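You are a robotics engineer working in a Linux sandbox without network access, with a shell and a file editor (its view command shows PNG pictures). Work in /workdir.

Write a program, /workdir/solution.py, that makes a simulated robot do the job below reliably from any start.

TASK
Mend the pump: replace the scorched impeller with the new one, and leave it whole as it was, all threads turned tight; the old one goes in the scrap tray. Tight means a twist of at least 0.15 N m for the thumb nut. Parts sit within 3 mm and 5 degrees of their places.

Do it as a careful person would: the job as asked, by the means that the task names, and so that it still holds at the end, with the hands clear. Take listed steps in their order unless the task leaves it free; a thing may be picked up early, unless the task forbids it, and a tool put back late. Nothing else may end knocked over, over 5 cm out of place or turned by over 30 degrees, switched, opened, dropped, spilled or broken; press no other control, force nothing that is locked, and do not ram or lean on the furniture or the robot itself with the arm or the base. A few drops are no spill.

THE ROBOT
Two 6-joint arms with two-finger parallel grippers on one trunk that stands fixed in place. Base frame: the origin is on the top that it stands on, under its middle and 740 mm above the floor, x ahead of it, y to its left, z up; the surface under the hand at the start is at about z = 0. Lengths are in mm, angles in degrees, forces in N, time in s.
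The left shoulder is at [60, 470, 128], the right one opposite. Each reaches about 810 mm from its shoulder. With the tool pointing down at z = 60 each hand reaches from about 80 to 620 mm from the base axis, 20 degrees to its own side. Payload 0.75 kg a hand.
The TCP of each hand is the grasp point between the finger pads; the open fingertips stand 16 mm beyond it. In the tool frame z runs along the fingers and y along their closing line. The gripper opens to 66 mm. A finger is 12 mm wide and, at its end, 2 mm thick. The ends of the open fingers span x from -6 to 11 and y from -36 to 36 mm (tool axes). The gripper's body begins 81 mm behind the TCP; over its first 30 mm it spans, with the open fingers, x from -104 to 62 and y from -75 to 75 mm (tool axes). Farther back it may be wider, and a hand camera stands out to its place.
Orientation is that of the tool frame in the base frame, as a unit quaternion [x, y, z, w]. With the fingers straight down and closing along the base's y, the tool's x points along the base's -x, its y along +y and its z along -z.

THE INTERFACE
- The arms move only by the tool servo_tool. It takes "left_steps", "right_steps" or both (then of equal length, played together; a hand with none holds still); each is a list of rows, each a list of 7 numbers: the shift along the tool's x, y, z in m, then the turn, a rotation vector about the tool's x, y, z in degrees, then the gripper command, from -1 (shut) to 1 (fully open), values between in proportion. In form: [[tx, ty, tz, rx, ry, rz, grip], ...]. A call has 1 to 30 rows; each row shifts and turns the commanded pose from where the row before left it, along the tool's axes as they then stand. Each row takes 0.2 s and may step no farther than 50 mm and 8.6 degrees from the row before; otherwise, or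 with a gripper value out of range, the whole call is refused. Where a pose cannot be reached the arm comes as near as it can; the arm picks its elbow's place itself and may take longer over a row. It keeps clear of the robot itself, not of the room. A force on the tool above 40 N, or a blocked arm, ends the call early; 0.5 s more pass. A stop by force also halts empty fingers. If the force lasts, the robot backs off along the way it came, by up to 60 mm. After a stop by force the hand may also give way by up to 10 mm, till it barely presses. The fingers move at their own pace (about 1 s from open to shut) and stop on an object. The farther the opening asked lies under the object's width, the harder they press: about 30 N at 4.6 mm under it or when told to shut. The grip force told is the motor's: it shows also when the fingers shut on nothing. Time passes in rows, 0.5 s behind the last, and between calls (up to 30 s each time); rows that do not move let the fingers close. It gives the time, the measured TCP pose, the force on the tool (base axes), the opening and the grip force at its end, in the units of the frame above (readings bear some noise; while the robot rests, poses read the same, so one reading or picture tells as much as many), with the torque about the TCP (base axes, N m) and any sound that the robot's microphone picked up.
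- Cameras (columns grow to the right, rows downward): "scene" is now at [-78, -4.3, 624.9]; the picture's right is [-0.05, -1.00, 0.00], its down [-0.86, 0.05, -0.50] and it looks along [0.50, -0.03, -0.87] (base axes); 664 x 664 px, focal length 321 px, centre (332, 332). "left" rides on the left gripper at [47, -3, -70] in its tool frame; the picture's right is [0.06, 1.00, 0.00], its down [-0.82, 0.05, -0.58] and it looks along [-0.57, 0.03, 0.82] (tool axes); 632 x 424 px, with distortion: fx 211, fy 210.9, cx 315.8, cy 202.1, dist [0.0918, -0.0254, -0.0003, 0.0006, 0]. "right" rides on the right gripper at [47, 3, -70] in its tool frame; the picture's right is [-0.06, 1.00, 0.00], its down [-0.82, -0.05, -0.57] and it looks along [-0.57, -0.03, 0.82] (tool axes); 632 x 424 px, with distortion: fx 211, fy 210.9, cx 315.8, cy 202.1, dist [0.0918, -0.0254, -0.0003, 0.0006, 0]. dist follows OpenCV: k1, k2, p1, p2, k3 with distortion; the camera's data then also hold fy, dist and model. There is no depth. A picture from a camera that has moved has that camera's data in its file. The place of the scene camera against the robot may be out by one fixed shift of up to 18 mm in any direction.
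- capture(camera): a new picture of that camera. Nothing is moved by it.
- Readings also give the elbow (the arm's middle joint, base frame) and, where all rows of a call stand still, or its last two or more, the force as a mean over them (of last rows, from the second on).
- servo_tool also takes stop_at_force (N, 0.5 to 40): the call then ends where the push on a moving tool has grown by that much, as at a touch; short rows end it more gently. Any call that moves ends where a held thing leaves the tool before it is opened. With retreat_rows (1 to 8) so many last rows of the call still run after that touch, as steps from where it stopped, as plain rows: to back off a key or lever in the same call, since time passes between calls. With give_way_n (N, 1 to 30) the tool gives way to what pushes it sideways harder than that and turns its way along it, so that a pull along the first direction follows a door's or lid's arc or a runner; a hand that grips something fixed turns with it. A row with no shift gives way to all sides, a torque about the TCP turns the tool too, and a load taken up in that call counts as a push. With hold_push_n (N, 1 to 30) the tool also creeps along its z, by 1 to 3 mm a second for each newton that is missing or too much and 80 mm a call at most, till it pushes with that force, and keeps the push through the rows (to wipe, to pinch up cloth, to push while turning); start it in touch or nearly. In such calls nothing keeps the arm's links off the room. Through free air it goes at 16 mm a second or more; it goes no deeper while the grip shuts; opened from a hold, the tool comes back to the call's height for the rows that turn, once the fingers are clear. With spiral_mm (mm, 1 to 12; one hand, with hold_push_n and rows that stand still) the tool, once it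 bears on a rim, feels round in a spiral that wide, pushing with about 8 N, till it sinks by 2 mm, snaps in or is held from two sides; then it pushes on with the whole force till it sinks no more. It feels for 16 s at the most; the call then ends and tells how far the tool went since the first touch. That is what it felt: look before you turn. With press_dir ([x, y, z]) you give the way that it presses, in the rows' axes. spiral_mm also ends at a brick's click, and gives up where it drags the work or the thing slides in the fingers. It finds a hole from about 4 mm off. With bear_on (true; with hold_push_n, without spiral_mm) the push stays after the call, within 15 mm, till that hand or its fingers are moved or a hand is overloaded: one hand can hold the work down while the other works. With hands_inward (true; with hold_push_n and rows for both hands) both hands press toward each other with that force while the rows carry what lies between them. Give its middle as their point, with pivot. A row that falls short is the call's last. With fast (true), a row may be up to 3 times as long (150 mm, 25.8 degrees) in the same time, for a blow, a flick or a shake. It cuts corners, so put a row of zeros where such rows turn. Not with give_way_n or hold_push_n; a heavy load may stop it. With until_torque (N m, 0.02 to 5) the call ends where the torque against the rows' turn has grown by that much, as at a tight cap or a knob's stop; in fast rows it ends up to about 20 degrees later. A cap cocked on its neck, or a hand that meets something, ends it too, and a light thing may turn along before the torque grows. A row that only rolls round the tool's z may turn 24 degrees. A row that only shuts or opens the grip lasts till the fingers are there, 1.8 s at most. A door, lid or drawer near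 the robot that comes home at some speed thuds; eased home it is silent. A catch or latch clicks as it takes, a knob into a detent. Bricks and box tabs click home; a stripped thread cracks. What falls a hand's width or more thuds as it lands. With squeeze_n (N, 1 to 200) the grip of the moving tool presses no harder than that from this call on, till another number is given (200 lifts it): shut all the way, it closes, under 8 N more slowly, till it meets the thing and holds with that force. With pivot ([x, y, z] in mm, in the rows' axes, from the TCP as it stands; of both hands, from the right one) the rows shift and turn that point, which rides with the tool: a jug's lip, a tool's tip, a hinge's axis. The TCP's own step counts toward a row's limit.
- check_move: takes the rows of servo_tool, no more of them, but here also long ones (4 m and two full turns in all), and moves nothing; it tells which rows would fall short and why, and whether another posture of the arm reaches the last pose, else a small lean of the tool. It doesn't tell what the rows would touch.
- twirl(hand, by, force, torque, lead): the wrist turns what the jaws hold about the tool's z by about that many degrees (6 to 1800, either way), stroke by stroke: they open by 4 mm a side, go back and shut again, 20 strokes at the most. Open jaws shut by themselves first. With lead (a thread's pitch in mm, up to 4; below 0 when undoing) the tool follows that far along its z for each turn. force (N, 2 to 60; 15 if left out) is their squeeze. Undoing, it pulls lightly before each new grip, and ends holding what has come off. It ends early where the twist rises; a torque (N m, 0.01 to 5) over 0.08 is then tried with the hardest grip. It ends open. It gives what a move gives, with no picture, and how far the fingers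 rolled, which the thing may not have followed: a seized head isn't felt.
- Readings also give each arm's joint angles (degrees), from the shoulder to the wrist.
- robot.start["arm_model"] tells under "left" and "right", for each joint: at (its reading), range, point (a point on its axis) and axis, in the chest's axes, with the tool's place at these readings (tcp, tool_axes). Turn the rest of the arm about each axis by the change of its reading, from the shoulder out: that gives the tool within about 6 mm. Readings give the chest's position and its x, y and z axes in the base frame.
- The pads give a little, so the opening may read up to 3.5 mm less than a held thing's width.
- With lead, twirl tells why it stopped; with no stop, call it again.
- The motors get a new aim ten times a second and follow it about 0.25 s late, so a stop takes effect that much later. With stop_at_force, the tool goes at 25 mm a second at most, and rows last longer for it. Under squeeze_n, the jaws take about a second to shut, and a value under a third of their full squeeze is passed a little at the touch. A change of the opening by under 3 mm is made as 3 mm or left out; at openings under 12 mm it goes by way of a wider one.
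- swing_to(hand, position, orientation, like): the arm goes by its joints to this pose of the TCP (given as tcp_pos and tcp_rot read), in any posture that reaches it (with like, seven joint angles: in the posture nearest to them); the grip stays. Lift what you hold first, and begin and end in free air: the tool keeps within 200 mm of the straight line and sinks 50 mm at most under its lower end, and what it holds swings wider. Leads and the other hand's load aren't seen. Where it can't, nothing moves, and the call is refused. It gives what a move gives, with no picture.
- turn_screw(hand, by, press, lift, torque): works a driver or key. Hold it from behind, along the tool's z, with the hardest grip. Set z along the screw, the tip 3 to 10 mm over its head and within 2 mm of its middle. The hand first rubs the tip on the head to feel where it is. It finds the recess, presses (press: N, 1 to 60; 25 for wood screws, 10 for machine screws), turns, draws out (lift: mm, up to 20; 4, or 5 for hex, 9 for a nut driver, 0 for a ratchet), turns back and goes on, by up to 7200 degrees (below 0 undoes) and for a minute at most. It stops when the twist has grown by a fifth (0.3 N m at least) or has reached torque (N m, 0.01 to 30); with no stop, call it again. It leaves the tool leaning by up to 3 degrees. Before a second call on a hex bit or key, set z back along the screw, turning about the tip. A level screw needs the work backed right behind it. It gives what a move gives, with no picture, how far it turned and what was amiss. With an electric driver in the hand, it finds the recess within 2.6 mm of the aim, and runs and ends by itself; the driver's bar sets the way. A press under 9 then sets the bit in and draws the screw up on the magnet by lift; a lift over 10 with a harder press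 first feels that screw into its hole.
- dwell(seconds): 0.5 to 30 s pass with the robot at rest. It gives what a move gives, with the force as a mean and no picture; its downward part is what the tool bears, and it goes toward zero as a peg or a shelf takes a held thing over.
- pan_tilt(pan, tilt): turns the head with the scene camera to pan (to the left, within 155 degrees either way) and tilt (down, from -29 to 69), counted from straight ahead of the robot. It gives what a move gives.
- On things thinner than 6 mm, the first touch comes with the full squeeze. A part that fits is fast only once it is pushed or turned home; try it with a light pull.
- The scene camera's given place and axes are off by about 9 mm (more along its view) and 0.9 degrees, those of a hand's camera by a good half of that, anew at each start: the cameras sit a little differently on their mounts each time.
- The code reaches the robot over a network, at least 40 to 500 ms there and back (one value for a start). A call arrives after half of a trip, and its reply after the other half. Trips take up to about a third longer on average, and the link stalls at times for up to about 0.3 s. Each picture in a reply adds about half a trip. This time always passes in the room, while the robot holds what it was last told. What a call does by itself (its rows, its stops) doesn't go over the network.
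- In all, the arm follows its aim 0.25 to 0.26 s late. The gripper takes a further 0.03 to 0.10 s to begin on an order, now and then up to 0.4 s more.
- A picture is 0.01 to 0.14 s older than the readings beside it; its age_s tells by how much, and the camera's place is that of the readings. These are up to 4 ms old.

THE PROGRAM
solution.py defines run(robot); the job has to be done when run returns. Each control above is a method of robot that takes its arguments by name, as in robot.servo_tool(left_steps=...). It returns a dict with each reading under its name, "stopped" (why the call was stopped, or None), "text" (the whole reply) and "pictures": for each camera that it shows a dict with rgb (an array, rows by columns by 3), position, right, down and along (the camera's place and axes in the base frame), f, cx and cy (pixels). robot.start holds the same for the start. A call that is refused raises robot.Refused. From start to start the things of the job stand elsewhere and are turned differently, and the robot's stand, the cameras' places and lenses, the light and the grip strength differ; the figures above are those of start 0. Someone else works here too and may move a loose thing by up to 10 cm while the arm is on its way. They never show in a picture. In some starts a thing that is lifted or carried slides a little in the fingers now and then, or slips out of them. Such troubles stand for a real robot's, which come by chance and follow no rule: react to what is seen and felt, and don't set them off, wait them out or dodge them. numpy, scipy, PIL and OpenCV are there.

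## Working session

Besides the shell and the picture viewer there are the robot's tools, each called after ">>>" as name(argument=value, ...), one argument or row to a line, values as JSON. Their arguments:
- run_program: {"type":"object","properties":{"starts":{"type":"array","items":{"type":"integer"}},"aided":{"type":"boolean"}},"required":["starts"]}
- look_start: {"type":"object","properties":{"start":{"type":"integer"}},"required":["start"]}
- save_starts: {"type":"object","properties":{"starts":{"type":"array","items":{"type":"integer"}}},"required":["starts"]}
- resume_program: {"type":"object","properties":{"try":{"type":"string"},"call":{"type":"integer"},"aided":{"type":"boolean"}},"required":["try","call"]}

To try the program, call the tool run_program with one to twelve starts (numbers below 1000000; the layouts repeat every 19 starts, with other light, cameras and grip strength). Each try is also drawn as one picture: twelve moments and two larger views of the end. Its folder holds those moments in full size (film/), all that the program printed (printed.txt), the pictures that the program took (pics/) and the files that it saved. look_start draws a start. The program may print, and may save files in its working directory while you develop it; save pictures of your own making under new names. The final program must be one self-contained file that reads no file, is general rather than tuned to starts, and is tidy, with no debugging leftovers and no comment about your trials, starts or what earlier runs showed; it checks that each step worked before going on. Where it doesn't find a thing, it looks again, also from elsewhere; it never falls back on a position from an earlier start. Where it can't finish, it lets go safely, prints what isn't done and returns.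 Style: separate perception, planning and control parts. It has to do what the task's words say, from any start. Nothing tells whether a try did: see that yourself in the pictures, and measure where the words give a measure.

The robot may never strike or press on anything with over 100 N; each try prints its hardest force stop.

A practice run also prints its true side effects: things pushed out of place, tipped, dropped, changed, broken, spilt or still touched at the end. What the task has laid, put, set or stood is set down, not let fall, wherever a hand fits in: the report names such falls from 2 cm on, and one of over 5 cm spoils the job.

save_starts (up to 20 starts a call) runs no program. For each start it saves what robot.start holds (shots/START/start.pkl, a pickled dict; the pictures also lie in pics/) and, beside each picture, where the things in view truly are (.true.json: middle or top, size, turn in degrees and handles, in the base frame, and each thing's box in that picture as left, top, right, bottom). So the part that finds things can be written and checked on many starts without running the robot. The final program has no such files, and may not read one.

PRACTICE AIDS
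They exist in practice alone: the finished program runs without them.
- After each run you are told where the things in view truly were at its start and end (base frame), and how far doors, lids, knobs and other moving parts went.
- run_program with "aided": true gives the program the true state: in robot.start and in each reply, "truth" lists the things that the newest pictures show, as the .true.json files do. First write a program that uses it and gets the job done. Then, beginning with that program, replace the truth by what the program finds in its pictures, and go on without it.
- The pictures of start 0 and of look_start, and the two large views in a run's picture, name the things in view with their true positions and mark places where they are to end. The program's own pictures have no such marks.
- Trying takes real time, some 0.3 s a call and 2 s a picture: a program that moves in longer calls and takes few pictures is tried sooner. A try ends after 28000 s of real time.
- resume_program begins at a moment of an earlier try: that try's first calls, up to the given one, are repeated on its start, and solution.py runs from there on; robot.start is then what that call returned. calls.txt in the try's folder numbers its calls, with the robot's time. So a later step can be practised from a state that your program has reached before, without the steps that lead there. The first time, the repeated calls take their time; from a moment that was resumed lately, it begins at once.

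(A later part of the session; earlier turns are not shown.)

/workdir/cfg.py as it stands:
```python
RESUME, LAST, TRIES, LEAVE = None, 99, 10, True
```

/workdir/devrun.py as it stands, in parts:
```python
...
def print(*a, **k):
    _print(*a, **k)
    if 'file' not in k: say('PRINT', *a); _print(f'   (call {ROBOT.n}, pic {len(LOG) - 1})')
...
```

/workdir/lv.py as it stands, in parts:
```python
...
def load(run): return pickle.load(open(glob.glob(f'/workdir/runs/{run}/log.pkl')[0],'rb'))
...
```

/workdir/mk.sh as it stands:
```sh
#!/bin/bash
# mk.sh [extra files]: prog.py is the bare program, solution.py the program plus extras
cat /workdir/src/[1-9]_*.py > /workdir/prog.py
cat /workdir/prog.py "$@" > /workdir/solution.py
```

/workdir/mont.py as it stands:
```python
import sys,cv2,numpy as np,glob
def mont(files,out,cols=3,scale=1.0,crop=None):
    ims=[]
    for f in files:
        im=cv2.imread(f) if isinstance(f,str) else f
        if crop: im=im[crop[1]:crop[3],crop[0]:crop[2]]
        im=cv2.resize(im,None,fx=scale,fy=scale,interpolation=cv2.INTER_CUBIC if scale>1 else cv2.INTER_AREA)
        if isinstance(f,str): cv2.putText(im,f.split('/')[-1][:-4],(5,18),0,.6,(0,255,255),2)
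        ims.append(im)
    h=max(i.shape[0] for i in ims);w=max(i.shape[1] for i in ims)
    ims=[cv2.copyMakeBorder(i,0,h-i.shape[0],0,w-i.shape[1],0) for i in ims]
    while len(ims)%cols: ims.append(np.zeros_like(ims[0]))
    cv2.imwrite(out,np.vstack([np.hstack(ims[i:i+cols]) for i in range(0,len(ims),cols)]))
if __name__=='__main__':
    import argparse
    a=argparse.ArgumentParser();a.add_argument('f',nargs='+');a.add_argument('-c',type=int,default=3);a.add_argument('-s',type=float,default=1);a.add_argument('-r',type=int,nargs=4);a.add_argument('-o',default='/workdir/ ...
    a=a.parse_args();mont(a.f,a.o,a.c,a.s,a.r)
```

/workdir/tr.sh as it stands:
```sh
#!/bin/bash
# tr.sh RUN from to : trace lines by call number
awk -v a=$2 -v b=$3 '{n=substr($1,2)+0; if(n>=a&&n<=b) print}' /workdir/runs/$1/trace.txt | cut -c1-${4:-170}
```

```bash
cd /workdir; cat > t5.py <<'E'
import pickle,glob,re,numpy as np
tot=0;rows=[]
for d in sorted(glob.glob('runs/0[3-6]*')):
    try: tr=open(d+'/trace.txt').read()
    except Exception: continue
    slips=[(int(a),int(b)) for a,b in re.findall(r'\[(\d+) t\d+ p(\d+)\] PRINT the thumb nut slipped',tr)]
    if not slips: continue
    try: L=pickle.load(open(d+'/log.pkl','rb'))
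    except Exception: continue
    inj=[int(a) for a in re.findall(r'\[(\d+) t\d+ p\d+\] INJECT',tr)]
    for n,p in slips:
        before=[t['centre'] for l in L[max(0,p-6):p+1] for t in (l.get('truth') or []) if t['name']=='thumb nut']
        new=None
        for l in L[p+1:p+12]:
            T=l.get('truth') or []; m=[t for t in T if t['name']=='pump motor']
            for t in T:
                if t['name']=='thumb nut' and m and new is None and all(np.linalg.norm(np.subtract(t['centre'],c))>6 for c in before) and not(abs(t['centre'][2]-118)<1 and t['tilt']<2) and (t['centre'][2]>22 or t['tilt']>5):
                    new=(np.subtract(t['centre'],[*m[0]['centre'][:2],0]).round(),t['tilt'])
        tot+=1
        if new and new[0][2]>26: rows.append((d[5:],n,any(0<=n-i<6 for i in inj),*new))
print(tot)
for r in rows: print(r)
E
python t5.py
```

```text
101
('033_start61', 512, False, array([85., 16., 41.]), 1)
('036_start67', 146, True, array([ 84., -42.,  43.]), 1)
('036_start71', 577, True, array([-29., 123.,  47.]), 1)
('036_start74', 218, True, array([110.,  54.,  43.]), 0)
('041_start69', 549, True, array([86., 14., 41.]), 5)
('045_start92', 69, False, array([ 47.,  -1., 153.]), 0)
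('045_start92', 159, False, array([  58., -118.,   49.]), 1)
('045_start92', 671, False, array([ 119., -227.,   49.]), 1)
('045_start95', 623, False, array([  9., 190.,  50.]), 0)
('052_start102', 703, False, array([-26., 215.,  49.]), 0)
('052_start109', 692, False, array([ -5., 245.,  49.]), 0)
('052_start117', 60, False, array([91., 81., 45.]), 1)
('057_start113', 78, False, array([66., 51., 48.]), 1)
('057_start121', 82, False, array([ 61., 140.,  47.]), 1)
('057_start130', 456, False, array([149.,  27.,  43.]), 0)
('058_start120', 711, False, array([ 116., -105.,   50.]), 90)
('058_start126', 174, True, array([28., 83., 47.]), 4)
('060_start111', 64, True, array([ 16., -18., 147.]), 0)
('060_start112', 81, True, array([ 24.,  -9., 122.]), 90)
('060_start112', 265, True, array([ 51., 105.,  47.]), 0)
('060_start112', 347, True, array([-44., -32.,  32.]), 0)
('060_start113', 66, True, array([ -9.,  23., 122.]), 90)
('060_start113', 273, True, array([ -8., -88.,  46.]), 1)
('060_start114', 80, True, array([ 23.,  13., 147.]), 0)
('060_start114', 184, True, array([  5., 129.,  50.]), 1)
('060_start114', 293, True, array([ 26.,   9., 147.]), 0)
('060_start115', 68, True, array([-25.,   8., 146.]), 0)
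('060_start116', 83, True, array([ 15.,  24., 122.]), 90)
('060_start116', 314, True, array([-138.,  -92.,   38.]), 0)
('060_start116', 400, True, array([ 34., -62.,  36.]), 90)
('060_start117', 67, True, array([-22.,  17., 149.]), 0)
('060_start117', 158, True, array([16., 56., 32.]), 0)
('060_start118', 64, True, array([  7., -27., 148.]), 0)
('060_start119', 96, True, array([ 29., -91.,  49.]), 1)
('060_start120', 69, True, array([ 30.,  -1., 118.]), 24)
('060_start120', 163, True, array([-22., 131.,  46.]), 1)
('060_start120', 276, True, array([ -1.,   1., 146.]), 46)
('060_start121', 452, True, array([  1.,  -1., 147.]), 63)
('060_start135', 261, True, array([ 31.,  -1., 118.]), 17)
('061_start111', 175, False, array([167., -85.,  50.]), 90)
('062_start115', 148, True, array([-43., -32.,  36.]), 90)
('068_start147', 222, True, array([-152.,  193.,   38.]), 0)
('068_start147', 320, True, array([ -2., 121.,  48.]), 0)
('068_start148', 70, True, array([  89., -121.,   45.]), 0)
('068_start148', 155, True, array([-21.,  44., 156.]), 1)
('068_start148', 251, False, array([-22., -44., 154.]), 0)
('068_start149', 74, True, array([ 46.,   1., 152.]), 0)
('068_start149', 164, True, array([ -2.,   1., 147.]), 51)
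('068_start150', 77, True, array([ 48.,   2., 150.]), 0)
('068_start150', 173, True, array([150.,  78.,  47.]), 0)
('068_start150', 269, True, array([-21., -43., 154.]), 0)
('068_start151', 316, True, array([-21., -43., 155.]), 1)
('068_start152', 62, True, array([91., 13., 44.]), 1)
('068_start152', 343, True, array([11., 67., 32.]), 0)
('068_start153', 72, True, array([ 47.,   0., 151.]), 0)
('068_start153', 155, True, array([-21.,  43., 152.]), 0)
('068_start154', 68, True, array([ 46.,   0., 150.]), 0)
('068_start154', 156, True, array([189.,  85.,  52.]), 1)
('068_start154', 269, True, array([ 47., -98.,  47.]), 0)
('068_start155', 72, True, array([ 46.,   0., 154.]), 0)
('068_start155', 161, True, array([13., 51., 32.]), 0)
('068_start155', 321, True, array([44., 10., 32.]), 180)
('068_start157', 85, True, array([83., 18., 43.]), 2)
('068_start157', 386, True, array([-22., -44., 160.]), 1)
```

```bash
cd /workdir; cat > cfg_f.py <<'E'
_rng = np.random.default_rng(23)
FAULTS = [[('drop', s, round(float(_rng.uniform(0, .7)), 2)) for s in (1, 2, 3)] for _ in range(12)]
_rng = np.random.default_rng(24)
FAULTS[:9] = [[('drop', s, round(float(_rng.uniform(.15, .9)), 2)) for s in (1, 2, 3)] for _ in range(9)]
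LAST, LEAVE, TRIES = 4, False, 10
E
python -c "
import numpy as np
exec(open('cfg_f.py').read()); print(FAULTS[9])"; rm -rf inj; mkdir inj; ./mk.sh devrun.py cfg.py xinj.py cfg_f.py
```

```text
[('drop', 1, 0.18), ('drop', 2, 0.44), ('drop', 3, 0.54)]
```

>>> run_program(
  starts=[159,160,161,162,163,164,165,166,167,156,168,158],
  aided=true,
)

```text
start 159: the program ran to its end; ended at 830 s after 413 calls; force stops 0; side effects: none; picture: runs/074_start159/film.png
truly, at the start (base frame, mm): pump housing middle [273.0, 20.0, 113.0], turned -90.0 degrees; new impeller middle [240.0, 134.0, 20.0], turned -136.0 degrees; thumb nut middle [327.0, 20.0, 118.0], turned -90.0 degrees; thumb nut middle [259.0, 63.0, 118.0], turned -90.0 degrees; thumb nut middle [259.0, -24.0, 118.0], turned -90.0 degrees; scorched impeller middle [279.0, 20.0, 98.0], turned -90.0 degrees; pump scrap top [281.0, -195.0, 15.0], turned -90.0 degrees; scrap tray middle [281.0, -195.0, 25.0], turned -90.0 degrees; pump motor middle [280.0, 20.0, 67.0], turned -90.0 degrees; pump job board middle [341.0, 20.0, 17.0], turned -90.0 degrees; pump leaflet middle [613.0, -257.0, 133.0], turned -90.0 degrees
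truly, at the end (base frame, mm): pump housing middle [272.0, 20.0, 113.0], turned -89.0 degrees; new impeller middle [240.0, 134.0, 20.0], turned -135.0 degrees; thumb nut middle [423.0, 58.0, 18.0], turned -84.0 degrees; thumb nut middle [263.0, 226.0, 18.0], turned -115.0 degrees; thumb nut middle [309.0, 277.0, 18.0], turned 142.0 degrees; pump scrap top [281.0, -195.0, 15.0], turned -90.0 degrees; pump motor middle [279.0, 20.0, 67.0], turned -89.0 degrees; pump job board middle [341.0, 20.0, 17.0], turned -90.0 degrees; scrap tray middle [281.0, -195.0, 25.0], turned -90.0 degrees; pump leaflet middle [613.0, -257.0, 133.0], turned -90.0 degrees
0 find the pump call 0 | FAULT [('drop', 1, 0.6), ('drop', 2, 0.18), ('drop', 3, 0.4)]
1 take off nut 1 call 12 | the thumb nut slipped out of the fingers; trying again
   (call 87, pic 23)
2 take off nut 2 call 185 | the thumb nut slipped out of the fingers; trying again
   (call 240, pic 62)
3 take off nut 3 call 272 | the thumb nut slipped out of the fingers; trying again
   (call 333, pic 86)
the left arm cannot reach its goal; trying again
   (call 369, pic 93)
DONE 829.6 939
   (call 413, pic 102)

start 160: the program ran to its end; ended at 1883 s after 764 calls; force stops 0; side effects: none; picture: runs/074_start160/film.png
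truly, at the start (base frame, mm): pump housing middle [273.0, 20.0, 113.0], turned -90.0 degrees; new impeller middle [164.0, 106.0, 14.0], turned -151.0 degrees; thumb nut middle [327.0, 20.0, 118.0], turned -90.0 degrees; thumb nut middle [259.0, 63.0, 118.0], turned -90.0 degrees; thumb nut middle [259.0, -24.0, 118.0], turned -90.0 degrees; scorched impeller middle [279.0, 20.0, 98.0], turned -90.0 degrees; pump scrap top [281.0, -195.0, 15.0], turned -90.0 degrees; pump motor middle [280.0, 20.0, 67.0], turned -90.0 degrees; scrap tray middle [281.0, -195.0, 25.0], turned -90.0 degrees; pump job board middle [341.0, 20.0, 17.0], turned -90.0 degrees; pump leaflet middle [617.0, -256.0, 133.0], turned -91.0 degrees
truly, at the end (base frame, mm): pump housing middle [272.0, 19.0, 113.0], turned -89.0 degrees; new impeller middle [163.0, 106.0, 14.0], turned -151.0 degrees; thumb nut middle [422.0, 57.0, 18.0], turned 179.0 degrees; thumb nut middle [260.0, 228.0, 18.0], turned 134.0 degrees; thumb nut middle [11.0, -179.0, 7.0], turned 80.0 degrees; pump scrap top [281.0, -195.0, 15.0], turned -90.0 degrees; scrap tray middle [281.0, -195.0, 25.0], turned -90.0 degrees; pump job board middle [341.0, 20.0, 17.0], turned -90.0 degrees; pump motor middle [279.0, 20.0, 67.0], turned -89.0 degrees; pump leaflet middle [617.0, -256.0, 133.0], turned -91.0 degrees
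0 find the pump call 0 | FAULT [('drop', 1, 0.6), ('drop', 2, 0.35), ('drop', 3, 0.16)]
1 take off nut 1 call 12 | the thumb nut slipped out of the fingers; trying again
   (call 64, pic 22)
2 take off nut 2 call 119 | the thumb nut slipped out of the fingers; trying again
   (call 175, pic 51)
the thumb nut does not stay put; trying again
   (call 223, pic 73)
the thumb nut does not stay put; trying again
   (call 278, pic 97)
the thumb nut does not stay put; trying again
   (call 335, pic 121)
the thumb nut does not stay put; trying again
   (call 392, pic 145)
the thumb nut does not stay put; trying again
   (call 446, pic 169)
the thumb nut does not stay put; trying again
   (call 499, pic 193)
3 take off nut 3 call 621 | the thumb nut slipped out of the fingers; trying again
   (call 689, pic 239)
GIVING UP the thumb nut is not found
   (call 764, pic 268)

start 161: the program ran to its end; ended at 853 s after 473 calls; force stops 0; side effects: none; picture: runs/074_start161/film.png
truly, at the start (base frame, mm): pump housing middle [273.0, 20.0, 113.0], turned -90.0 degrees; new impeller middle [170.0, -21.0, 15.0], turned -164.0 degrees; thumb nut middle [327.0, 20.0, 118.0], turned -90.0 degrees; thumb nut middle [259.0, 63.0, 118.0], turned -90.0 degrees; thumb nut middle [259.0, -24.0, 118.0], turned -90.0 degrees; scorched impeller middle [279.0, 20.0, 98.0], turned -90.0 degrees; pump scrap top [281.0, -195.0, 15.0], turned -90.0 degrees; scrap tray middle [281.0, -195.0, 25.0], turned -90.0 degrees; pump motor middle [280.0, 20.0, 67.0], turned -90.0 degrees; pump job board middle [341.0, 20.0, 17.0], turned -90.0 degrees; pump leaflet middle [618.0, -232.0, 133.0], turned -89.0 degrees
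truly, at the end (base frame, mm): pump housing middle [273.0, 21.0, 113.0], turned -89.0 degrees; new impeller middle [170.0, -22.0, 15.0], turned -163.0 degrees; thumb nut middle [426.0, 54.0, 18.0], turned 152.0 degrees; thumb nut middle [246.0, 224.0, 18.0], turned 55.0 degrees; thumb nut middle [447.0, 112.0, 18.0], turned 71.0 degrees; pump scrap top [281.0, -195.0, 15.0], turned -90.0 degrees; pump job board middle [341.0, 20.0, 17.0], turned -90.0 degrees; pump motor middle [280.0, 21.0, 67.0], turned -89.0 degrees; scrap tray middle [281.0, -195.0, 25.0], turned -90.0 degrees; pump leaflet middle [618.0, -232.0, 133.0], turned -89.0 degrees
0 find the pump call 0 | FAULT [('drop', 1, 0.53), ('drop', 2, 0.57), ('drop', 3, 0.58)]
1 take off nut 1 call 12 | the thumb nut slipped out of the fingers; trying again
   (call 91, pic 23)
2 take off nut 2 call 225 | the thumb nut slipped out of the fingers; trying again
   (call 285, pic 67)
3 take off nut 3 call 312 | the thumb nut slipped out of the fingers; trying again
   (call 373, pic 92)
DONE 852.9 1011
   (call 473, pic 117)

start 162: the program ran to its end; ended at 825 s after 469 calls; force stops 0; side effects: none; picture: runs/074_start162/film.png
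truly, at the start (base frame, mm): pump housing middle [273.0, -30.0, 113.0], turned -90.0 degrees; new impeller middle [201.0, 143.0, 20.0], turned 131.0 degrees; thumb nut middle [327.0, -30.0, 118.0], turned -90.0 degrees; thumb nut middle [259.0, 13.0, 118.0], turned -90.0 degrees; thumb nut middle [259.0, -74.0, 118.0], turned -90.0 degrees; pump scrap top [281.0, -245.0, 15.0], turned -90.0 degrees; scrap tray middle [281.0, -245.0, 25.0], turned -90.0 degrees; pump motor middle [280.0, -30.0, 67.0], turned -90.0 degrees; pump job board middle [341.0, -30.0, 17.0], turned -90.0 degrees; pump leaflet middle [611.0, -300.0, 133.0], turned -90.0 degrees
truly, at the end (base frame, mm): pump housing middle [273.0, -30.0, 113.0], turned -90.0 degrees; new impeller middle [201.0, 143.0, 20.0], turned 131.0 degrees; thumb nut middle [403.0, -270.0, 18.0], turned 89.0 degrees; thumb nut middle [423.0, -333.0, 18.0], turned 84.0 degrees; thumb nut middle [424.0, -49.0, 18.0], turned 171.0 degrees; pump scrap top [281.0, -245.0, 15.0], turned -90.0 degrees; pump job board middle [341.0, -30.0, 17.0], turned -90.0 degrees; pump motor middle [281.0, -30.0, 67.0], turned -90.0 degrees; scrap tray middle [281.0, -245.0, 25.0], turned -90.0 degrees; pump leaflet middle [611.0, -300.0, 133.0], turned -90.0 degrees
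0 find the pump call 0 | FAULT [('drop', 1, 0.43), ('drop', 2, 0.28), ('drop', 3, 0.63)]
1 take off nut 1 call 12 | the thumb nut slipped out of the fingers; trying again
   (call 75, pic 22)
2 take off nut 2 call 137 | the thumb nut slipped out of the fingers; trying again
   (call 198, pic 53)
the thumb nut slipped out of the fingers; trying again
   (call 257, pic 67)
3 take off nut 3 call 311 | the thumb nut slipped out of the fingers; trying again
   (call 364, pic 99)
DONE 824.7 981
   (call 469, pic 120)

start 163: the program ran to its end; ended at 561 s after 289 calls; force stops 0; side effects: none; picture: runs/074_start163/film.png
truly, at the start (base frame, mm): pump housing middle [273.0, 20.0, 113.0], turned -90.0 degrees; new impeller middle [195.0, 158.0, 20.0], turned 23.0 degrees; thumb nut middle [327.0, 20.0, 118.0], turned -90.0 degrees; thumb nut middle [259.0, 64.0, 118.0], turned -90.0 degrees; thumb nut middle [259.0, -23.0, 118.0], turned -90.0 degrees; scorched impeller middle [279.0, 20.0, 98.0], turned -90.0 degrees; pump scrap top [281.0, -195.0, 15.0], turned -90.0 degrees; pump motor middle [280.0, 20.0, 67.0], turned -90.0 degrees; scrap tray middle [281.0, -195.0, 25.0], turned -90.0 degrees; pump job board middle [341.0, 20.0, 17.0], turned -90.0 degrees; pump leaflet middle [621.0, -285.0, 133.0], turned -90.0 degrees
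truly, at the end (base frame, mm): pump housing middle [272.0, 20.0, 113.0], turned -91.0 degrees; new impeller middle [195.0, 158.0, 20.0], turned 23.0 degrees; thumb nut middle [414.0, 81.0, 18.0], turned -115.0 degrees; thumb nut middle [245.0, 223.0, 18.0], turned -171.0 degrees; thumb nut middle [271.0, 284.0, 18.0], turned 154.0 degrees; pump scrap top [281.0, -195.0, 15.0], turned -90.0 degrees; pump motor middle [278.0, 21.0, 67.0], turned -91.0 degrees; pump job board middle [341.0, 20.0, 17.0], turned -90.0 degrees; scrap tray middle [281.0, -195.0, 25.0], turned -90.0 degrees; pump leaflet middle [621.0, -285.0, 133.0], turned -90.0 degrees
0 find the pump call 0 | FAULT [('drop', 1, 0.77), ('drop', 2, 0.68), ('drop', 3, 0.46)]
1 take off nut 1 call 12 | the thumb nut slipped out of the fingers; trying again
   (call 65, pic 22)
2 take off nut 2 call 106 | the thumb nut slipped out of the fingers; trying again
   (call 161, pic 48)
3 take off nut 3 call 189 | the thumb nut slipped out of the fingers; trying again
   (call 250, pic 71)
DONE 560.8 647
   (call 289, pic 80)

start 164: the program ran to its end; ended at 699 s after 406 calls; force stops 0; side effects: none; picture: runs/074_start164/film.png
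truly, at the start (base frame, mm): pump housing middle [273.0, 20.0, 113.0], turned -90.0 degrees; new impeller middle [221.0, 175.0, 20.0], turned -66.0 degrees; thumb nut middle [327.0, 20.0, 118.0], turned -90.0 degrees; thumb nut middle [259.0, 64.0, 118.0], turned -90.0 degrees; thumb nut middle [259.0, -23.0, 118.0], turned -90.0 degrees; pump scrap top [281.0, -195.0, 15.0], turned -90.0 degrees; pump motor middle [280.0, 20.0, 67.0], turned -90.0 degrees; scrap tray middle [281.0, -195.0, 25.0], turned -90.0 degrees; pump job board middle [341.0, 20.0, 17.0], turned -90.0 degrees; pump leaflet middle [611.0, -250.0, 133.0], turned -90.0 degrees
truly, at the end (base frame, mm): pump housing middle [272.0, 19.0, 113.0], turned -89.0 degrees; new impeller middle [221.0, 175.0, 20.0], turned -66.0 degrees; thumb nut middle [426.0, 60.0, 18.0], turned 130.0 degrees; thumb nut middle [264.0, 239.0, 18.0], turned -154.0 degrees; thumb nut middle [314.0, 290.0, 18.0], turned -129.0 degrees; pump scrap top [281.0, -195.0, 15.0], turned -90.0 degrees; pump job board middle [341.0, 20.0, 17.0], turned -90.0 degrees; pump motor middle [279.0, 20.0, 67.0], turned -90.0 degrees; scrap tray middle [281.0, -195.0, 25.0], turned -90.0 degrees; pump leaflet middle [611.0, -250.0, 133.0], turned -90.0 degrees
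0 find the pump call 0 | FAULT [('drop', 1, 0.59), ('drop', 2, 0.66), ('drop', 3, 0.44)]
1 take off nut 1 call 12 | the thumb nut slipped out of the fingers; trying again
   (call 71, pic 22)
2 take off nut 2 call 165 | the thumb nut slipped out of the fingers; trying again
   (call 228, pic 55)
3 take off nut 3 call 260 | the thumb nut slipped out of the fingers; trying again
   (call 328, pic 79)
DONE 699.1 768
   (call 406, pic 97)

start 165: the program ran to its end; ended at 649 s after 350 calls; force stops 0; side effects: none; picture: runs/074_start165/film.png
truly, at the start (base frame, mm): pump housing middle [273.0, 20.0, 113.0], turned -90.0 degrees; new impeller middle [265.0, 252.0, 20.0], turned 124.0 degrees; thumb nut middle [327.0, 20.0, 118.0], turned -90.0 degrees; thumb nut middle [259.0, 64.0, 118.0], turned -90.0 degrees; thumb nut middle [259.0, -23.0, 118.0], turned -90.0 degrees; pump scrap top [281.0, -195.0, 15.0], turned -90.0 degrees; scrap tray middle [281.0, -195.0, 25.0], turned -90.0 degrees; pump motor middle [280.0, 20.0, 67.0], turned -90.0 degrees; pump job board middle [341.0, 20.0, 17.0], turned -90.0 degrees; pump leaflet middle [615.0, -150.0, 133.0], turned -89.0 degrees
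truly, at the end (base frame, mm): pump housing middle [273.0, 20.0, 113.0], turned -90.0 degrees; new impeller middle [265.0, 252.0, 20.0], turned 124.0 degrees; thumb nut middle [421.0, 55.0, 18.0], turned -18.0 degrees; thumb nut middle [321.0, 296.0, 18.0], turned -31.0 degrees; thumb nut middle [262.0, 326.0, 18.0], turned -150.0 degrees; pump scrap top [281.0, -195.0, 15.0], turned -90.0 degrees; scrap tray middle [281.0, -195.0, 25.0], turned -90.0 degrees; pump motor middle [280.0, 20.0, 67.0], turned -90.0 degrees; pump job board middle [341.0, 20.0, 17.0], turned -90.0 degrees
0 find the pump call 0 | FAULT [('drop', 1, 0.19), ('drop', 2, 0.69), ('drop', 3, 0.7)]
1 take off nut 1 call 12 | the thumb nut slipped out of the fingers; trying again
   (call 79, pic 23)
2 take off nut 2 call 119 | the thumb nut slipped out of the fingers; trying again
   (call 174, pic 47)
3 take off nut 3 call 245 | the thumb nut slipped out of the fingers; trying again
   (call 315, pic 80)
DONE 648.7 632
   (call 350, pic 86)

start 166: the program ran to its end; ended at 833 s after 449 calls; force stops 1, the hardest at 40 N; side effects: none; picture: runs/074_start166/film.png
truly, at the start (base frame, mm): pump housing middle [273.0, 20.0, 113.0], turned -90.0 degrees; new impeller middle [163.0, -43.0, 14.0], turned -61.0 degrees; thumb nut middle [327.0, 20.0, 118.0], turned -90.0 degrees; thumb nut middle [259.0, 64.0, 118.0], turned -90.0 degrees; thumb nut middle [259.0, -23.0, 118.0], turned -90.0 degrees; scorched impeller middle [279.0, 20.0, 98.0], turned -90.0 degrees; pump scrap top [281.0, -195.0, 15.0], turned -90.0 degrees; pump motor middle [280.0, 20.0, 67.0], turned -90.0 degrees; scrap tray middle [281.0, -195.0, 25.0], turned -90.0 degrees; pump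 job board middle [341.0, 20.0, 17.0], turned -90.0 degrees; pump leaflet middle [611.0, -250.0, 133.0], turned -90.0 degrees
truly, at the end (base frame, mm): pump housing middle [273.0, 21.0, 113.0], turned -91.0 degrees; new impeller middle [163.0, -43.0, 14.0], turned -62.0 degrees; thumb nut middle [428.0, 56.0, 18.0], turned 110.0 degrees; thumb nut middle [270.0, 221.0, 18.0], turned 21.0 degrees; thumb nut middle [316.0, 265.0, 18.0], turned 9.0 degrees; pump scrap top [281.0, -195.0, 15.0], turned -90.0 degrees; pump motor middle [280.0, 21.0, 67.0], turned -91.0 degrees; pump job board middle [341.0, 20.0, 17.0], turned -90.0 degrees; scrap tray middle [281.0, -195.0, 25.0], turned -90.0 degrees; pump leaflet middle [611.0, -250.0, 133.0], turned -90.0 degrees
0 find the pump call 0 | FAULT [('drop', 1, 0.81), ('drop', 2, 0.21), ('drop', 3, 0.71)]
1 take off nut 1 call 12 | the left arm was stopped: stopped in row 3 (left hand): the force on the tool passed its limit at 40 N (the readings are from after the stop); the commanded pose is now the measured one; trying again
   (call 26, pic 8)
the thumb nut slipped out of the fingers; trying again
   (call 93, pic 25)
2 take off nut 2 call 234 | the thumb nut slipped out of the fingers; trying again
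   (call 301, pic 72)
3 take off nut 3 call 347 | the thumb nut slipped out of the fingers; trying again
   (call 419, pic 98)
DONE 832.6 820
   (call 449, pic 104)

start 167: the program ran to its end; ended at 947 s after 488 calls; force stops 0; side effects: none; picture: runs/074_start167/film.png
truly, at the start (base frame, mm): pump housing middle [273.0, -30.0, 113.0], turned -90.0 degrees; new impeller middle [195.0, 146.0, 20.0], turned 101.0 degrees; thumb nut middle [327.0, -30.0, 118.0], turned -90.0 degrees; thumb nut middle [259.0, 14.0, 118.0], turned -90.0 degrees; thumb nut middle [259.0, -73.0, 118.0], turned -90.0 degrees; pump scrap top [281.0, -245.0, 15.0], turned -90.0 degrees; scrap tray middle [281.0, -245.0, 25.0], turned -90.0 degrees; pump motor middle [280.0, -30.0, 67.0], turned -90.0 degrees; pump job board middle [341.0, -30.0, 17.0], turned -90.0 degrees; pump leaflet middle [620.0, -305.0, 133.0], turned -89.0 degrees
truly, at the end (base frame, mm): pump housing middle [273.0, -30.0, 113.0], turned -89.0 degrees; new impeller middle [195.0, 146.0, 20.0], turned 101.0 degrees; thumb nut middle [406.0, -259.0, 18.0], turned 170.0 degrees; thumb nut middle [434.0, -318.0, 18.0], turned 152.0 degrees; thumb nut middle [426.0, -39.0, 18.0], turned -176.0 degrees; pump scrap top [281.0, -245.0, 15.0], turned -90.0 degrees; pump job board middle [341.0, -30.0, 17.0], turned -90.0 degrees; pump motor middle [280.0, -30.0, 67.0], turned -89.0 degrees; scrap tray middle [281.0, -245.0, 25.0], turned -90.0 degrees; pump leaflet middle [620.0, -305.0, 133.0], turned -89.0 degrees
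0 find the pump call 0 | FAULT [('drop', 1, 0.86), ('drop', 2, 0.17), ('drop', 3, 0.75)]
1 take off nut 1 call 12 | the thumb nut slipped out of the fingers; trying again
   (call 71, pic 23)
2 take off nut 2 call 167 | the thumb nut slipped out of the fingers; trying again
   (call 229, pic 61)
3 take off nut 3 call 259 | the thumb nut slipped out of the fingers; trying again
   (call 321, pic 84)
DONE 946.4 1049
   (call 488, pic 116)

start 156: the program ran to its end; ended at 906 s after 488 calls; force stops 0; side effects: none; picture: runs/074_start156/film.png
truly, at the start (base frame, mm): pump housing middle [273.0, 20.0, 113.0], turned -90.0 degrees; new impeller middle [166.0, 72.0, 14.0], turned -67.0 degrees; thumb nut middle [327.0, 20.0, 118.0], turned -90.0 degrees; thumb nut middle [259.0, 63.0, 118.0], turned -90.0 degrees; thumb nut middle [259.0, -24.0, 118.0], turned -90.0 degrees; scorched impeller middle [279.0, 20.0, 98.0], turned -90.0 degrees; pump scrap top [281.0, -195.0, 15.0], turned -90.0 degrees; pump motor middle [280.0, 20.0, 67.0], turned -90.0 degrees; pump job board middle [341.0, 20.0, 17.0], turned -90.0 degrees; scrap tray middle [281.0, -195.0, 25.0], turned -90.0 degrees; pump leaflet middle [611.0, -250.0, 133.0], turned -90.0 degrees
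truly, at the end (base frame, mm): pump housing middle [272.0, 20.0, 113.0], turned -90.0 degrees; new impeller middle [165.0, 72.0, 14.0], turned -68.0 degrees; thumb nut middle [425.0, 55.0, 18.0], turned 36.0 degrees; thumb nut middle [283.0, 226.0, 18.0], turned 121.0 degrees; thumb nut middle [333.0, 277.0, 18.0], turned 162.0 degrees; pump scrap top [281.0, -195.0, 15.0], turned -90.0 degrees; pump job board middle [341.0, 20.0, 17.0], turned -90.0 degrees; pump motor middle [279.0, 20.0, 67.0], turned -90.0 degrees; scrap tray middle [281.0, -195.0, 25.0], turned -90.0 degrees; pump leaflet middle [611.0, -250.0, 133.0], turned -90.0 degrees
0 find the pump call 0 | FAULT [('drop', 1, 0.4), ('drop', 2, 0.45), ('drop', 3, 0.58)]
1 take off nut 1 call 12 | the thumb nut slipped out of the fingers; trying again
   (call 81, pic 21)
2 take off nut 2 call 142 | the thumb nut slipped out of the fingers; trying again
   (call 202, pic 51)
3 take off nut 3 call 298 | the thumb nut slipped out of the fingers; trying again
   (call 362, pic 90)
DONE 905.9 1040
   (call 488, pic 124)

start 168: the program ran to its end; ended at 964 s after 499 calls; force stops 0; side effects: none; picture: runs/074_start168/film.png
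truly, at the start (base frame, mm): pump housing middle [273.0, -80.0, 113.0], turned -90.0 degrees; new impeller middle [159.0, -28.0, 13.0], turned 77.0 degrees; thumb nut middle [327.0, -80.0, 118.0], turned -90.0 degrees; thumb nut middle [259.0, -37.0, 118.0], turned -90.0 degrees; thumb nut middle [259.0, -124.0, 118.0], turned -90.0 degrees; pump scrap top [281.0, -295.0, 15.0], turned -90.0 degrees; pump motor middle [280.0, -80.0, 67.0], turned -90.0 degrees; pump job board middle [341.0, -80.0, 17.0], turned -90.0 degrees; scrap tray middle [281.0, -295.0, 25.0], turned -90.0 degrees; pump leaflet middle [613.0, -329.0, 133.0], turned -89.0 degrees
truly, at the end (base frame, mm): pump housing middle [273.0, -80.0, 113.0], turned -90.0 degrees; new impeller middle [159.0, -28.0, 9.0], turned 77.0 degrees; thumb nut middle [434.0, -66.0, 18.0], turned 171.0 degrees; thumb nut middle [409.0, -309.0, 18.0], turned 23.0 degrees; thumb nut middle [409.0, -378.0, 18.0], turned -142.0 degrees; pump scrap top [281.0, -295.0, 15.0], turned -90.0 degrees; scrap tray middle [281.0, -295.0, 25.0], turned -90.0 degrees; pump leaflet middle [614.0, -329.0, 133.0], turned -90.0 degrees; pump job board middle [341.0, -80.0, 17.0], turned -90.0 degrees; pump motor middle [280.0, -80.0, 67.0], turned -90.0 degrees
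0 find the pump call 0 | FAULT [('drop', 1, 0.18), ('drop', 2, 0.44), ('drop', 3, 0.54)]
1 take off nut 1 call 12 | the thumb nut slipped out of the fingers; trying again
   (call 73, pic 22)
2 take off nut 2 call 108 | the thumb nut slipped out of the fingers; trying again
   (call 157, pic 45)
the fingers do not get round the thumb nut; trying again
   (call 209, pic 61)
3 take off nut 3 call 309 | the thumb nut slipped out of the fingers; trying again
   (call 370, pic 106)
DONE 964.4 1103
   (call 499, pic 134)

start 158: the program ran to its end; ended at 865 s after 473 calls; force stops 0; side effects: none; picture: runs/074_start158/film.png
truly, at the start (base frame, mm): pump housing middle [273.0, -130.0, 113.0], turned -90.0 degrees; new impeller middle [231.0, 47.0, 20.0], turned 16.0 degrees; thumb nut middle [327.0, -130.0, 118.0], turned -90.0 degrees; thumb nut middle [259.0, -86.0, 118.0], turned -90.0 degrees; thumb nut middle [259.0, -173.0, 118.0], turned -90.0 degrees; pump scrap top [281.0, -345.0, 15.0], turned -90.0 degrees; scrap tray middle [281.0, -345.0, 25.0], turned -90.0 degrees; pump motor middle [280.0, -130.0, 67.0], turned -90.0 degrees; pump job board middle [341.0, -130.0, 17.0], turned -90.0 degrees; pump leaflet middle [617.0, -405.0, 133.0], turned -90.0 degrees
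truly, at the end (base frame, mm): pump housing middle [273.0, -130.0, 113.0], turned -90.0 degrees; new impeller middle [231.0, 47.0, 20.0], turned 16.0 degrees; thumb nut middle [346.0, 5.0, 18.0], turned 155.0 degrees; thumb nut middle [395.0, -35.0, 18.0], turned -1.0 degrees; thumb nut middle [427.0, -94.0, 18.0], turned -52.0 degrees; pump scrap top [281.0, -345.0, 15.0], turned -90.0 degrees; pump job board middle [341.0, -130.0, 17.0], turned -90.0 degrees; pump motor middle [280.0, -130.0, 67.0], turned -90.0 degrees; scrap tray middle [281.0, -345.0, 25.0], turned -90.0 degrees; pump leaflet middle [617.0, -405.0, 133.0], turned -90.0 degrees
0 find the pump call 0 | FAULT [('drop', 1, 0.48), ('drop', 2, 0.69), ('drop', 3, 0.43)]
1 take off nut 1 call 12 | the thumb nut slipped out of the fingers; trying again
   (call 65, pic 22)
the thumb nut slipped out of the fingers; trying again
   (call 121, pic 31)
2 take off nut 2 call 187 | the thumb nut slipped out of the fingers; trying again
   (call 247, pic 62)
3 take off nut 3 call 378 | the thumb nut slipped out of the fingers; trying again
   (call 442, pic 106)
DONE 865.0 1031
   (call 473, pic 113)
```

```bash
cd /workdir; ./tr.sh 074_start166 8 42 | grep -v "REST\|ENGAGE\|stops so far: 1, the hardest at 40 N'\]$" | cut -c1-200 | head -70; python lv.py 074_start166 5 6 7 8 9 10 -c 3 -s 0.8
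```

```text
[8 t15 p2]   roll 1 (0, 66.0) True twist 0.01 l tip [264.95 391.46 231.61] F[ 1.3 -0.2  0.4] gap 65.5
[9 t15 p3] fingers 1.0 [ 8.42  2.61 -8.44 -0.04  0.27 -0.46]
[10 t20 p3]   follow 19 l tip [264.    18.76 185.6 ] F[-3.2  4.8 -2.5] gap 65.5 err [-1.12 -0.8  -0.64] j [66. 29. 53. -0. 98. 66.]
[11 t20 p4]     pump 70 0.87 440 [19.77 10.9  -2.21  2.03 -0.78 -2.73]
[12 t20 p5]     pump 30 0.86 434 [-0.06  0.16 -0.09 -0.01  0.01  0.01]
[12 t20 p5]     pump 30 0.58 307 [-0.14  0.19 -0.11 -0.01  0.04 -5.09]
[12 t20 p5]     pump 30 0.57 287 [-0.03  0.07 -0.09 -0.06 -0.    4.94]
[12 t20 p5] ===== 1 take off nut 1 p housing [273.0, 20.0, 113.0] y-90.0 t0;  impeller [163.0, -43.0, 14.0] y-61.0 t16; thumb nut [327.0, 20.0, 118.0] y-90.0 t0; thumb nu
[13 t25 p5]   roll 1 (0, 32) True twist -0.02 l tip [264.06  17.12 187.9 ] F[-3.4  5.2 -1.6] gap 31.7
[14 t28 p5]   follow 10 l tip [329.98  24.95 160.17] F[-0.8 -0.8 -0.3] gap 31.7 err [0.26 0.79 3.17] j [60. 37. 45. -2. 99.  9.]
[15 t28 p6]     pump 40 0.92 331 [-0.51 -1.31  0.51 -0.1   0.05  0.03]
[15 t28 p6] CLOSE_IN
[16 t32 p6]   follow 8 l tip [329.81  24.59 129.1 ] F[ 2.9 -3.9  1.3] gap 31.7 err [ 0.14  0.34 -1.9 ] j [60. 37. 52. -2. 93.  9.]
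[19 t35 p6]   settle 3 [-0.14  0.05  0.32  0.3  -0.23  0.03] [-0.3  1.1 -1.2]
[20 t35 p7]     pump 0 0.86 223 [-0.07  0.17 -0.07 -0.07  0.07 -0.03]
[20 t35 p7]     track thumb nut 0.94 68 [ 0.06 -0.02 -0.36  0.36  0.01  0.  ]
[20 t35 p7]   nut height -0.36
[21 t37 p7]   follow 5 l tip [328.92  24.47 116.13] F[ 3.  -4.8  1.2] gap 31.7 err [-0.68  0.25  0.69] j [60. 37. 54. -2. 91.  9.]
[23 t39 p7]   settle 2 [-0.17  0.52  0.71  0.36 -0.07  0.02] [-1.7  1.3 -0.9]
[25 t40 p8]     pump 0 0.84 200 [-0.04  0.26  0.12 -0.    0.03 -0.09]
[25 t40 p8]     track thumb nut 0.96 68 [-0.03 -0.01  0.32  0.26 -0.02 -0.  ]
[25 t40 p8]   nut height -0.04
[26 t42 p8] REPLY stopped in row 3 (left hand): the force on the tool passed its limit at 40 N (the readings are from after the stop); the commanded pose is now the measu
[26 t42 p8] PRINT the left arm was stopped: stopped in row 3 (left hand): the force on the tool passed its limit at 40 N (the readings are from after the stop); the comma
[26 t42 p8] RECOVER
[28 t45 p8]   roll 1 (0, 32) True twist 0.03 l tip [329.03  24.8  116.54] F[ 1.  -1.4  0.6] gap 32.0
[29 t49 p8]   follow 12 l tip [329.2   24.56 164.44] F[-2.9  6.4 -2.3] gap 32.0 err [ 0.09 -0.17  2.89] j [ 60.  37.  44.  -2. 100.  13.]
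[30 t50 p8]   roll 1 (0, 32) True twist 0.03 l tip [329.28  24.44 164.52] F[-3.3  6.3 -2.9] gap 32.0
[31 t51 p8]   follow 2 l tip [331.19  24.26 155.75] F[ 3.8 -6.6  1.2] gap 32.0 err [ 1.52  0.12 -1.21] j [59. 37. 46. -2. 98.  8.]
[32 t51 p9]     pump 40 0.9 321 [ 0.38 -0.56 -0.14  0.05 -0.03  0.05]
[32 t51 p9] CLOSE_IN
[33 t54 p9]   follow 7 l tip [328.17  24.53 130.56] F[ 3.1 -6.8  0.4] gap 32.0 err [-1.48  0.38 -0.39] j [60. 36. 52. -2. 93.  8.]
[34 t56 p9]   settle 1 [-0.96 -0.03 -0.17 -0.07 -0.35 -0.41] [ 1.1 -1.9  1.4]
[35 t56 p10]     pump 0 0.85 219 [-0.25  0.88 -0.12  0.14  0.01 -0.1 ]
[35 t56 p10]     track thumb nut 0.96 69 [ 0.02 -0.05 -0.3   0.11 -0.01  0.  ]
[35 t56 p10]   nut height -0.34
[36 t58 p10]   follow 4 l tip [329.74  25.17 114.68] F[ 0.9 -2.8  1.5] gap 32.0 err [ 0.06  1.06 -0.78] j [60. 36. 55. -2. 90.  9.]
```

View /workdir/v/a.png

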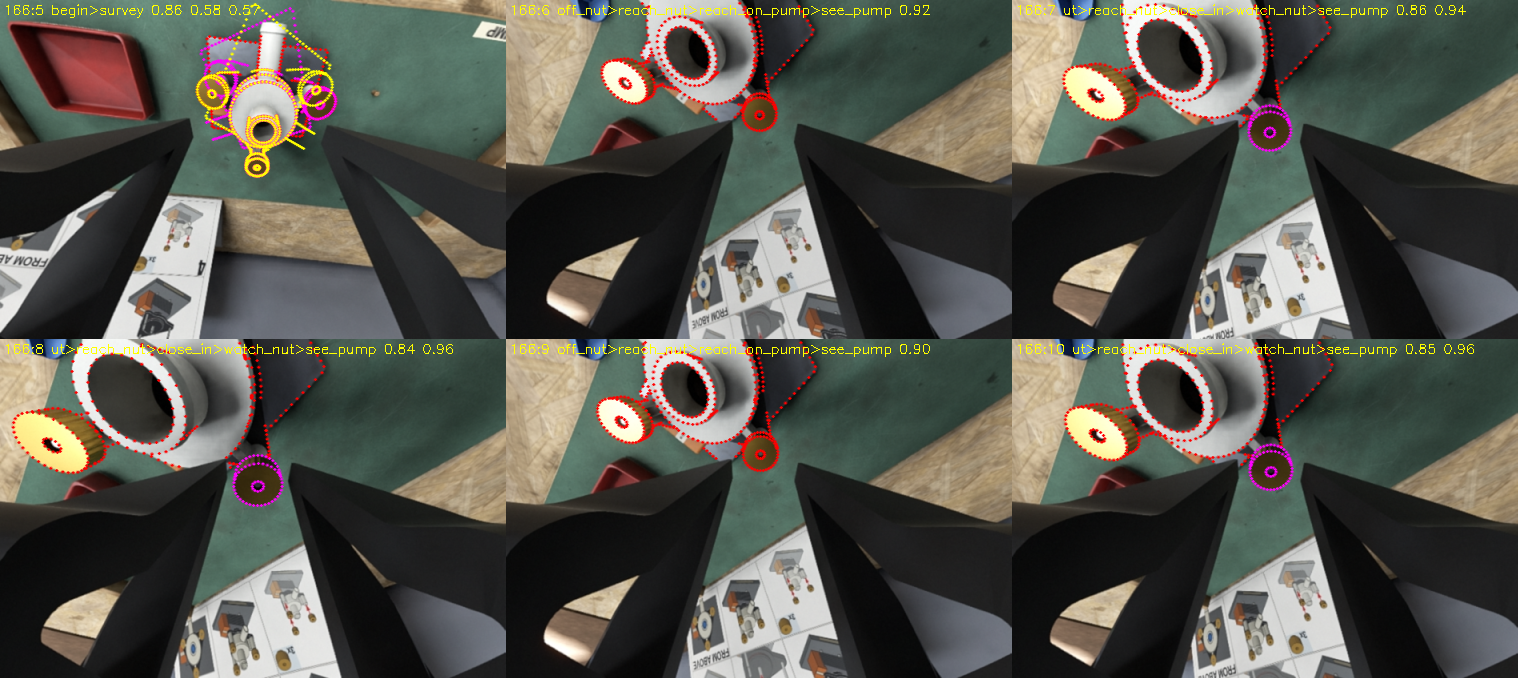

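```bash
cd /workdir; ./tr.sh 074_start160 175 205 | grep -v "REPLY\|REST\|ENGAGE" | cut -c1-160 | head -48; python - <<'E'
from lv import load
L=load('074_start160')
for i in (52,54,56,60,200,215): print(i,[(t['centre'],t['tilt']) for t in L[i]['truth'] if t['name']=='thumb nut'])
E
python lv.py 074_start160 52 53 54 55 56 57 -c 3 -s 0.8
```

```text
[175 t346 p51] PRINT the thumb nut slipped out of the fingers; trying again
[175 t346 p51] RECOVER
[177 t347 p51]   roll 1 (0, 26.7) True twist -0.02 l tip [252.77  94.17 144.71] F[-0.1  1.9 -0.5] gap 27.0
[178 t350 p51]   follow 12 l tip [252.4   95.94 189.83] F[ 0.8 -0.1 -1.2] gap 27.0 err [-0.41  1.79  0.12] j [ 61.  11.  80.   4.  87. -48.]
[178 t350 p51] PICK_UP
[179 t364 p51]   roll 1 (0, 32) True twist 0.04 l tip [252.59  95.48 195.2 ] F[ 0.7 -1.3 -0.6] gap 32.0
[180 t367 p51]   follow 14 l tip [252.82  95.22  58.73] F[-0.1  0.2  0.8] gap 32.0 err [-0.02  0.89  1.73] j [ 61.  16.  98.   5.  64. -13.]
[181 t367 p52]     find thumb nut 0.83 54 [240.32 148.31  20.66 -81.34  59.84  90.93]
[181 t367 p52]     colour 0.96
[182 t379 p52]   follow 24 l tip [230.92 179.59  52.69] F[ 2.6 -1.3 -0.6] gap 32.0 err [ 1.04 -0.2   3.91] j [  47.  -11.  155.  120.   22. -127.]
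[183 t379 p53]     track thumb nut 0.47 27 [-5.35 -4.15 17.19  3.44  1.43 -0.12]
[183 t379 p53]     find thumb nut 0.42 36 [ 247.62  159.34   17.45  106.97   28.25 -113.56]
[183 t379 p53] SEARCH
[184 t386 p53]   follow 23 l tip [268.47 390.   229.62] F[-1.9  1.1 -2.7] gap 32.0 err [-1.5   0.25 -0.38] j [ 16. -25. 111.   5.  96.  19.]
[186 t390 p54]   follow 14 l tip [237.98 157.7   90.92] F[-1.3  2.9 -0.3] gap 32.0 err [ 0.84 -0.41 -0.48] j [ 58.   3. 110.   4.  65.  14.]
[187 t390 p55]     track thumb nut 0.95 83 [ 0.13  0.43  2.07 -3.42 -1.34 -1.28]
[187 t390 p55]     find thumb nut 0.97 85 [240.52 148.69  22.51 -81.89  67.35  90.99]
[187 t390 p55]     colour 0.5
[188 t401 p55]   follow 22 l tip [230.56 180.62  49.62] F[ 0.5 -0.3  1.5] gap 32.0 err [-1.42 -2.33  1.15] j [  41.   -7.  156.  118.   33. -128.]
[189 t401 p56]     track thumb nut 0.37 25 [ -4.82 -11.27  12.34  -0.36  -0.1    2.  ]
[189 t401 p56] SEARCH
[190 t408 p56]   follow 24 l tip [268.62 389.22 230.63] F[ 0.5  1.3 -1.5] gap 32.0 err [-1.49 -0.48  0.63] j [ 17. -25. 111.   5.  95.  19.]
[192 t412 p57]   follow 14 l tip [239.6  159.16  91.44] F[-1.6  2.9 -1.1] gap 32.0 err [1.26 0.01 0.04] j [ 58.   3. 109.   4.  66.  14.]
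[193 t412 p58]     track thumb nut 0.94 83 [ 0.03 -0.71  0.11 -0.08 -0.04  0.47]
[193 t412 p58]     find thumb nut 0.91 81 [240.47 148.02  22.86 -85.65  58.27  84.32]
[193 t412 p58]     colour 0.5
[194 t421 p58]   follow 22 l tip [229.76 181.12  46.37] F[1.3 0.  0.8] gap 32.0 err [-1.94 -1.15 -2.07] j [  42.   -7.  156.  120.   33. -129.]
[195 t421 p59]     track thumb nut 0.39 22 [-6.3  -0.6  13.9   5.12  2.   -2.16]
[195 t421 p59] SEARCH
[196 t428 p59]   follow 24 l tip [270.07 389.86 230.63] F[ 1.   0.7 -1.8] gap 32.0 err [-0.12  0.16  0.62] j [ 16. -25. 111.   5.  95.  19.]
[198 t432 p60]   follow 14 l tip [237.45 158.1   90.31] F[-0.8  2.5 -1.5] gap 32.0 err [-0.92 -1.01 -1.09] j [ 58.   3. 110.   4.  66.  14.]
[199 t432 p61]     track thumb nut 0.91 80 [ 0.18  0.34  0.97  0.25  0.11 -0.09]
[199 t432 p61]     find thumb nut 0.9 78 [240.74 148.2   23.39 -83.9   62.95  87.54]
[199 t432 p61]     colour 0.5
[200 t442 p61]   follow 21 l tip [231.98 180.21  53.06] F[ 3.  -2.1 -2.1] gap 32.0 err [-0.16 -2.19  2.54] j [  42.   -8.  156.  118.   32. -128.]
[201 t442 p62]     track thumb nut 0.38 23 [-9.05 -4.31 15.08  0.13  0.07  1.52]
[201 t442 p62] SEARCH
[202 t449 p62]   follow 23 l tip [269.26 391.63 230.84] F[-0.7  1.2 -1.5] gap 32.0 err [-0.88  1.81  0.84] j [ 16. -25. 111.   5.  95.  19.]
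[204 t453 p63]   follow 14 l tip [238.64 156.99  88.13] F[-1.6  2.3 -1.4] gap 32.0 err [ 0.27 -2.15 -3.27] j [ 58.   4. 109.   4.  65.  14.]
[205 t453 p64]     track thumb nut 0.88 77 [ 0.06  0.45 -0.65 -0.06 -0.02  0.16]
[205 t453 p64]     find thumb nut 0.9 78 [240.75 148.72  22.97 -83.93  62.52  87.98]
[205 t453 p64]     colour 0.51
52 [([422.0, 57.0, 18.0], 0), ([244.0, 157.0, 22.0], 90), ([259.0, -23.0, 118.0], 0)]
54 [([422.0, 57.0, 18.0], 0), ([244.0, 157.0, 22.0], 90), ([259.0, -23.0, 118.0], 0)]
56 [([422.0, 57.0, 18.0], 0), ([244.0, 157.0, 22.0], 90), ([259.0, -23.0, 118.0], 0)]
60 [([422.0, 57.0, 18.0], 0), ([244.0, 157.0, 22.0], 90), ([259.0, -23.0, 118.0], 0)]
200 [([422.0, 57.0, 18.0], 0), ([244.0, 157.0, 22.0], 90), ([259.0, -23.0, 118.0], 0)]
215 [([422.0, 57.0, 18.0], 0), ([267.0, 215.0, 61.0], 5), ([259.0, -23.0, 118.0], 0)]
```

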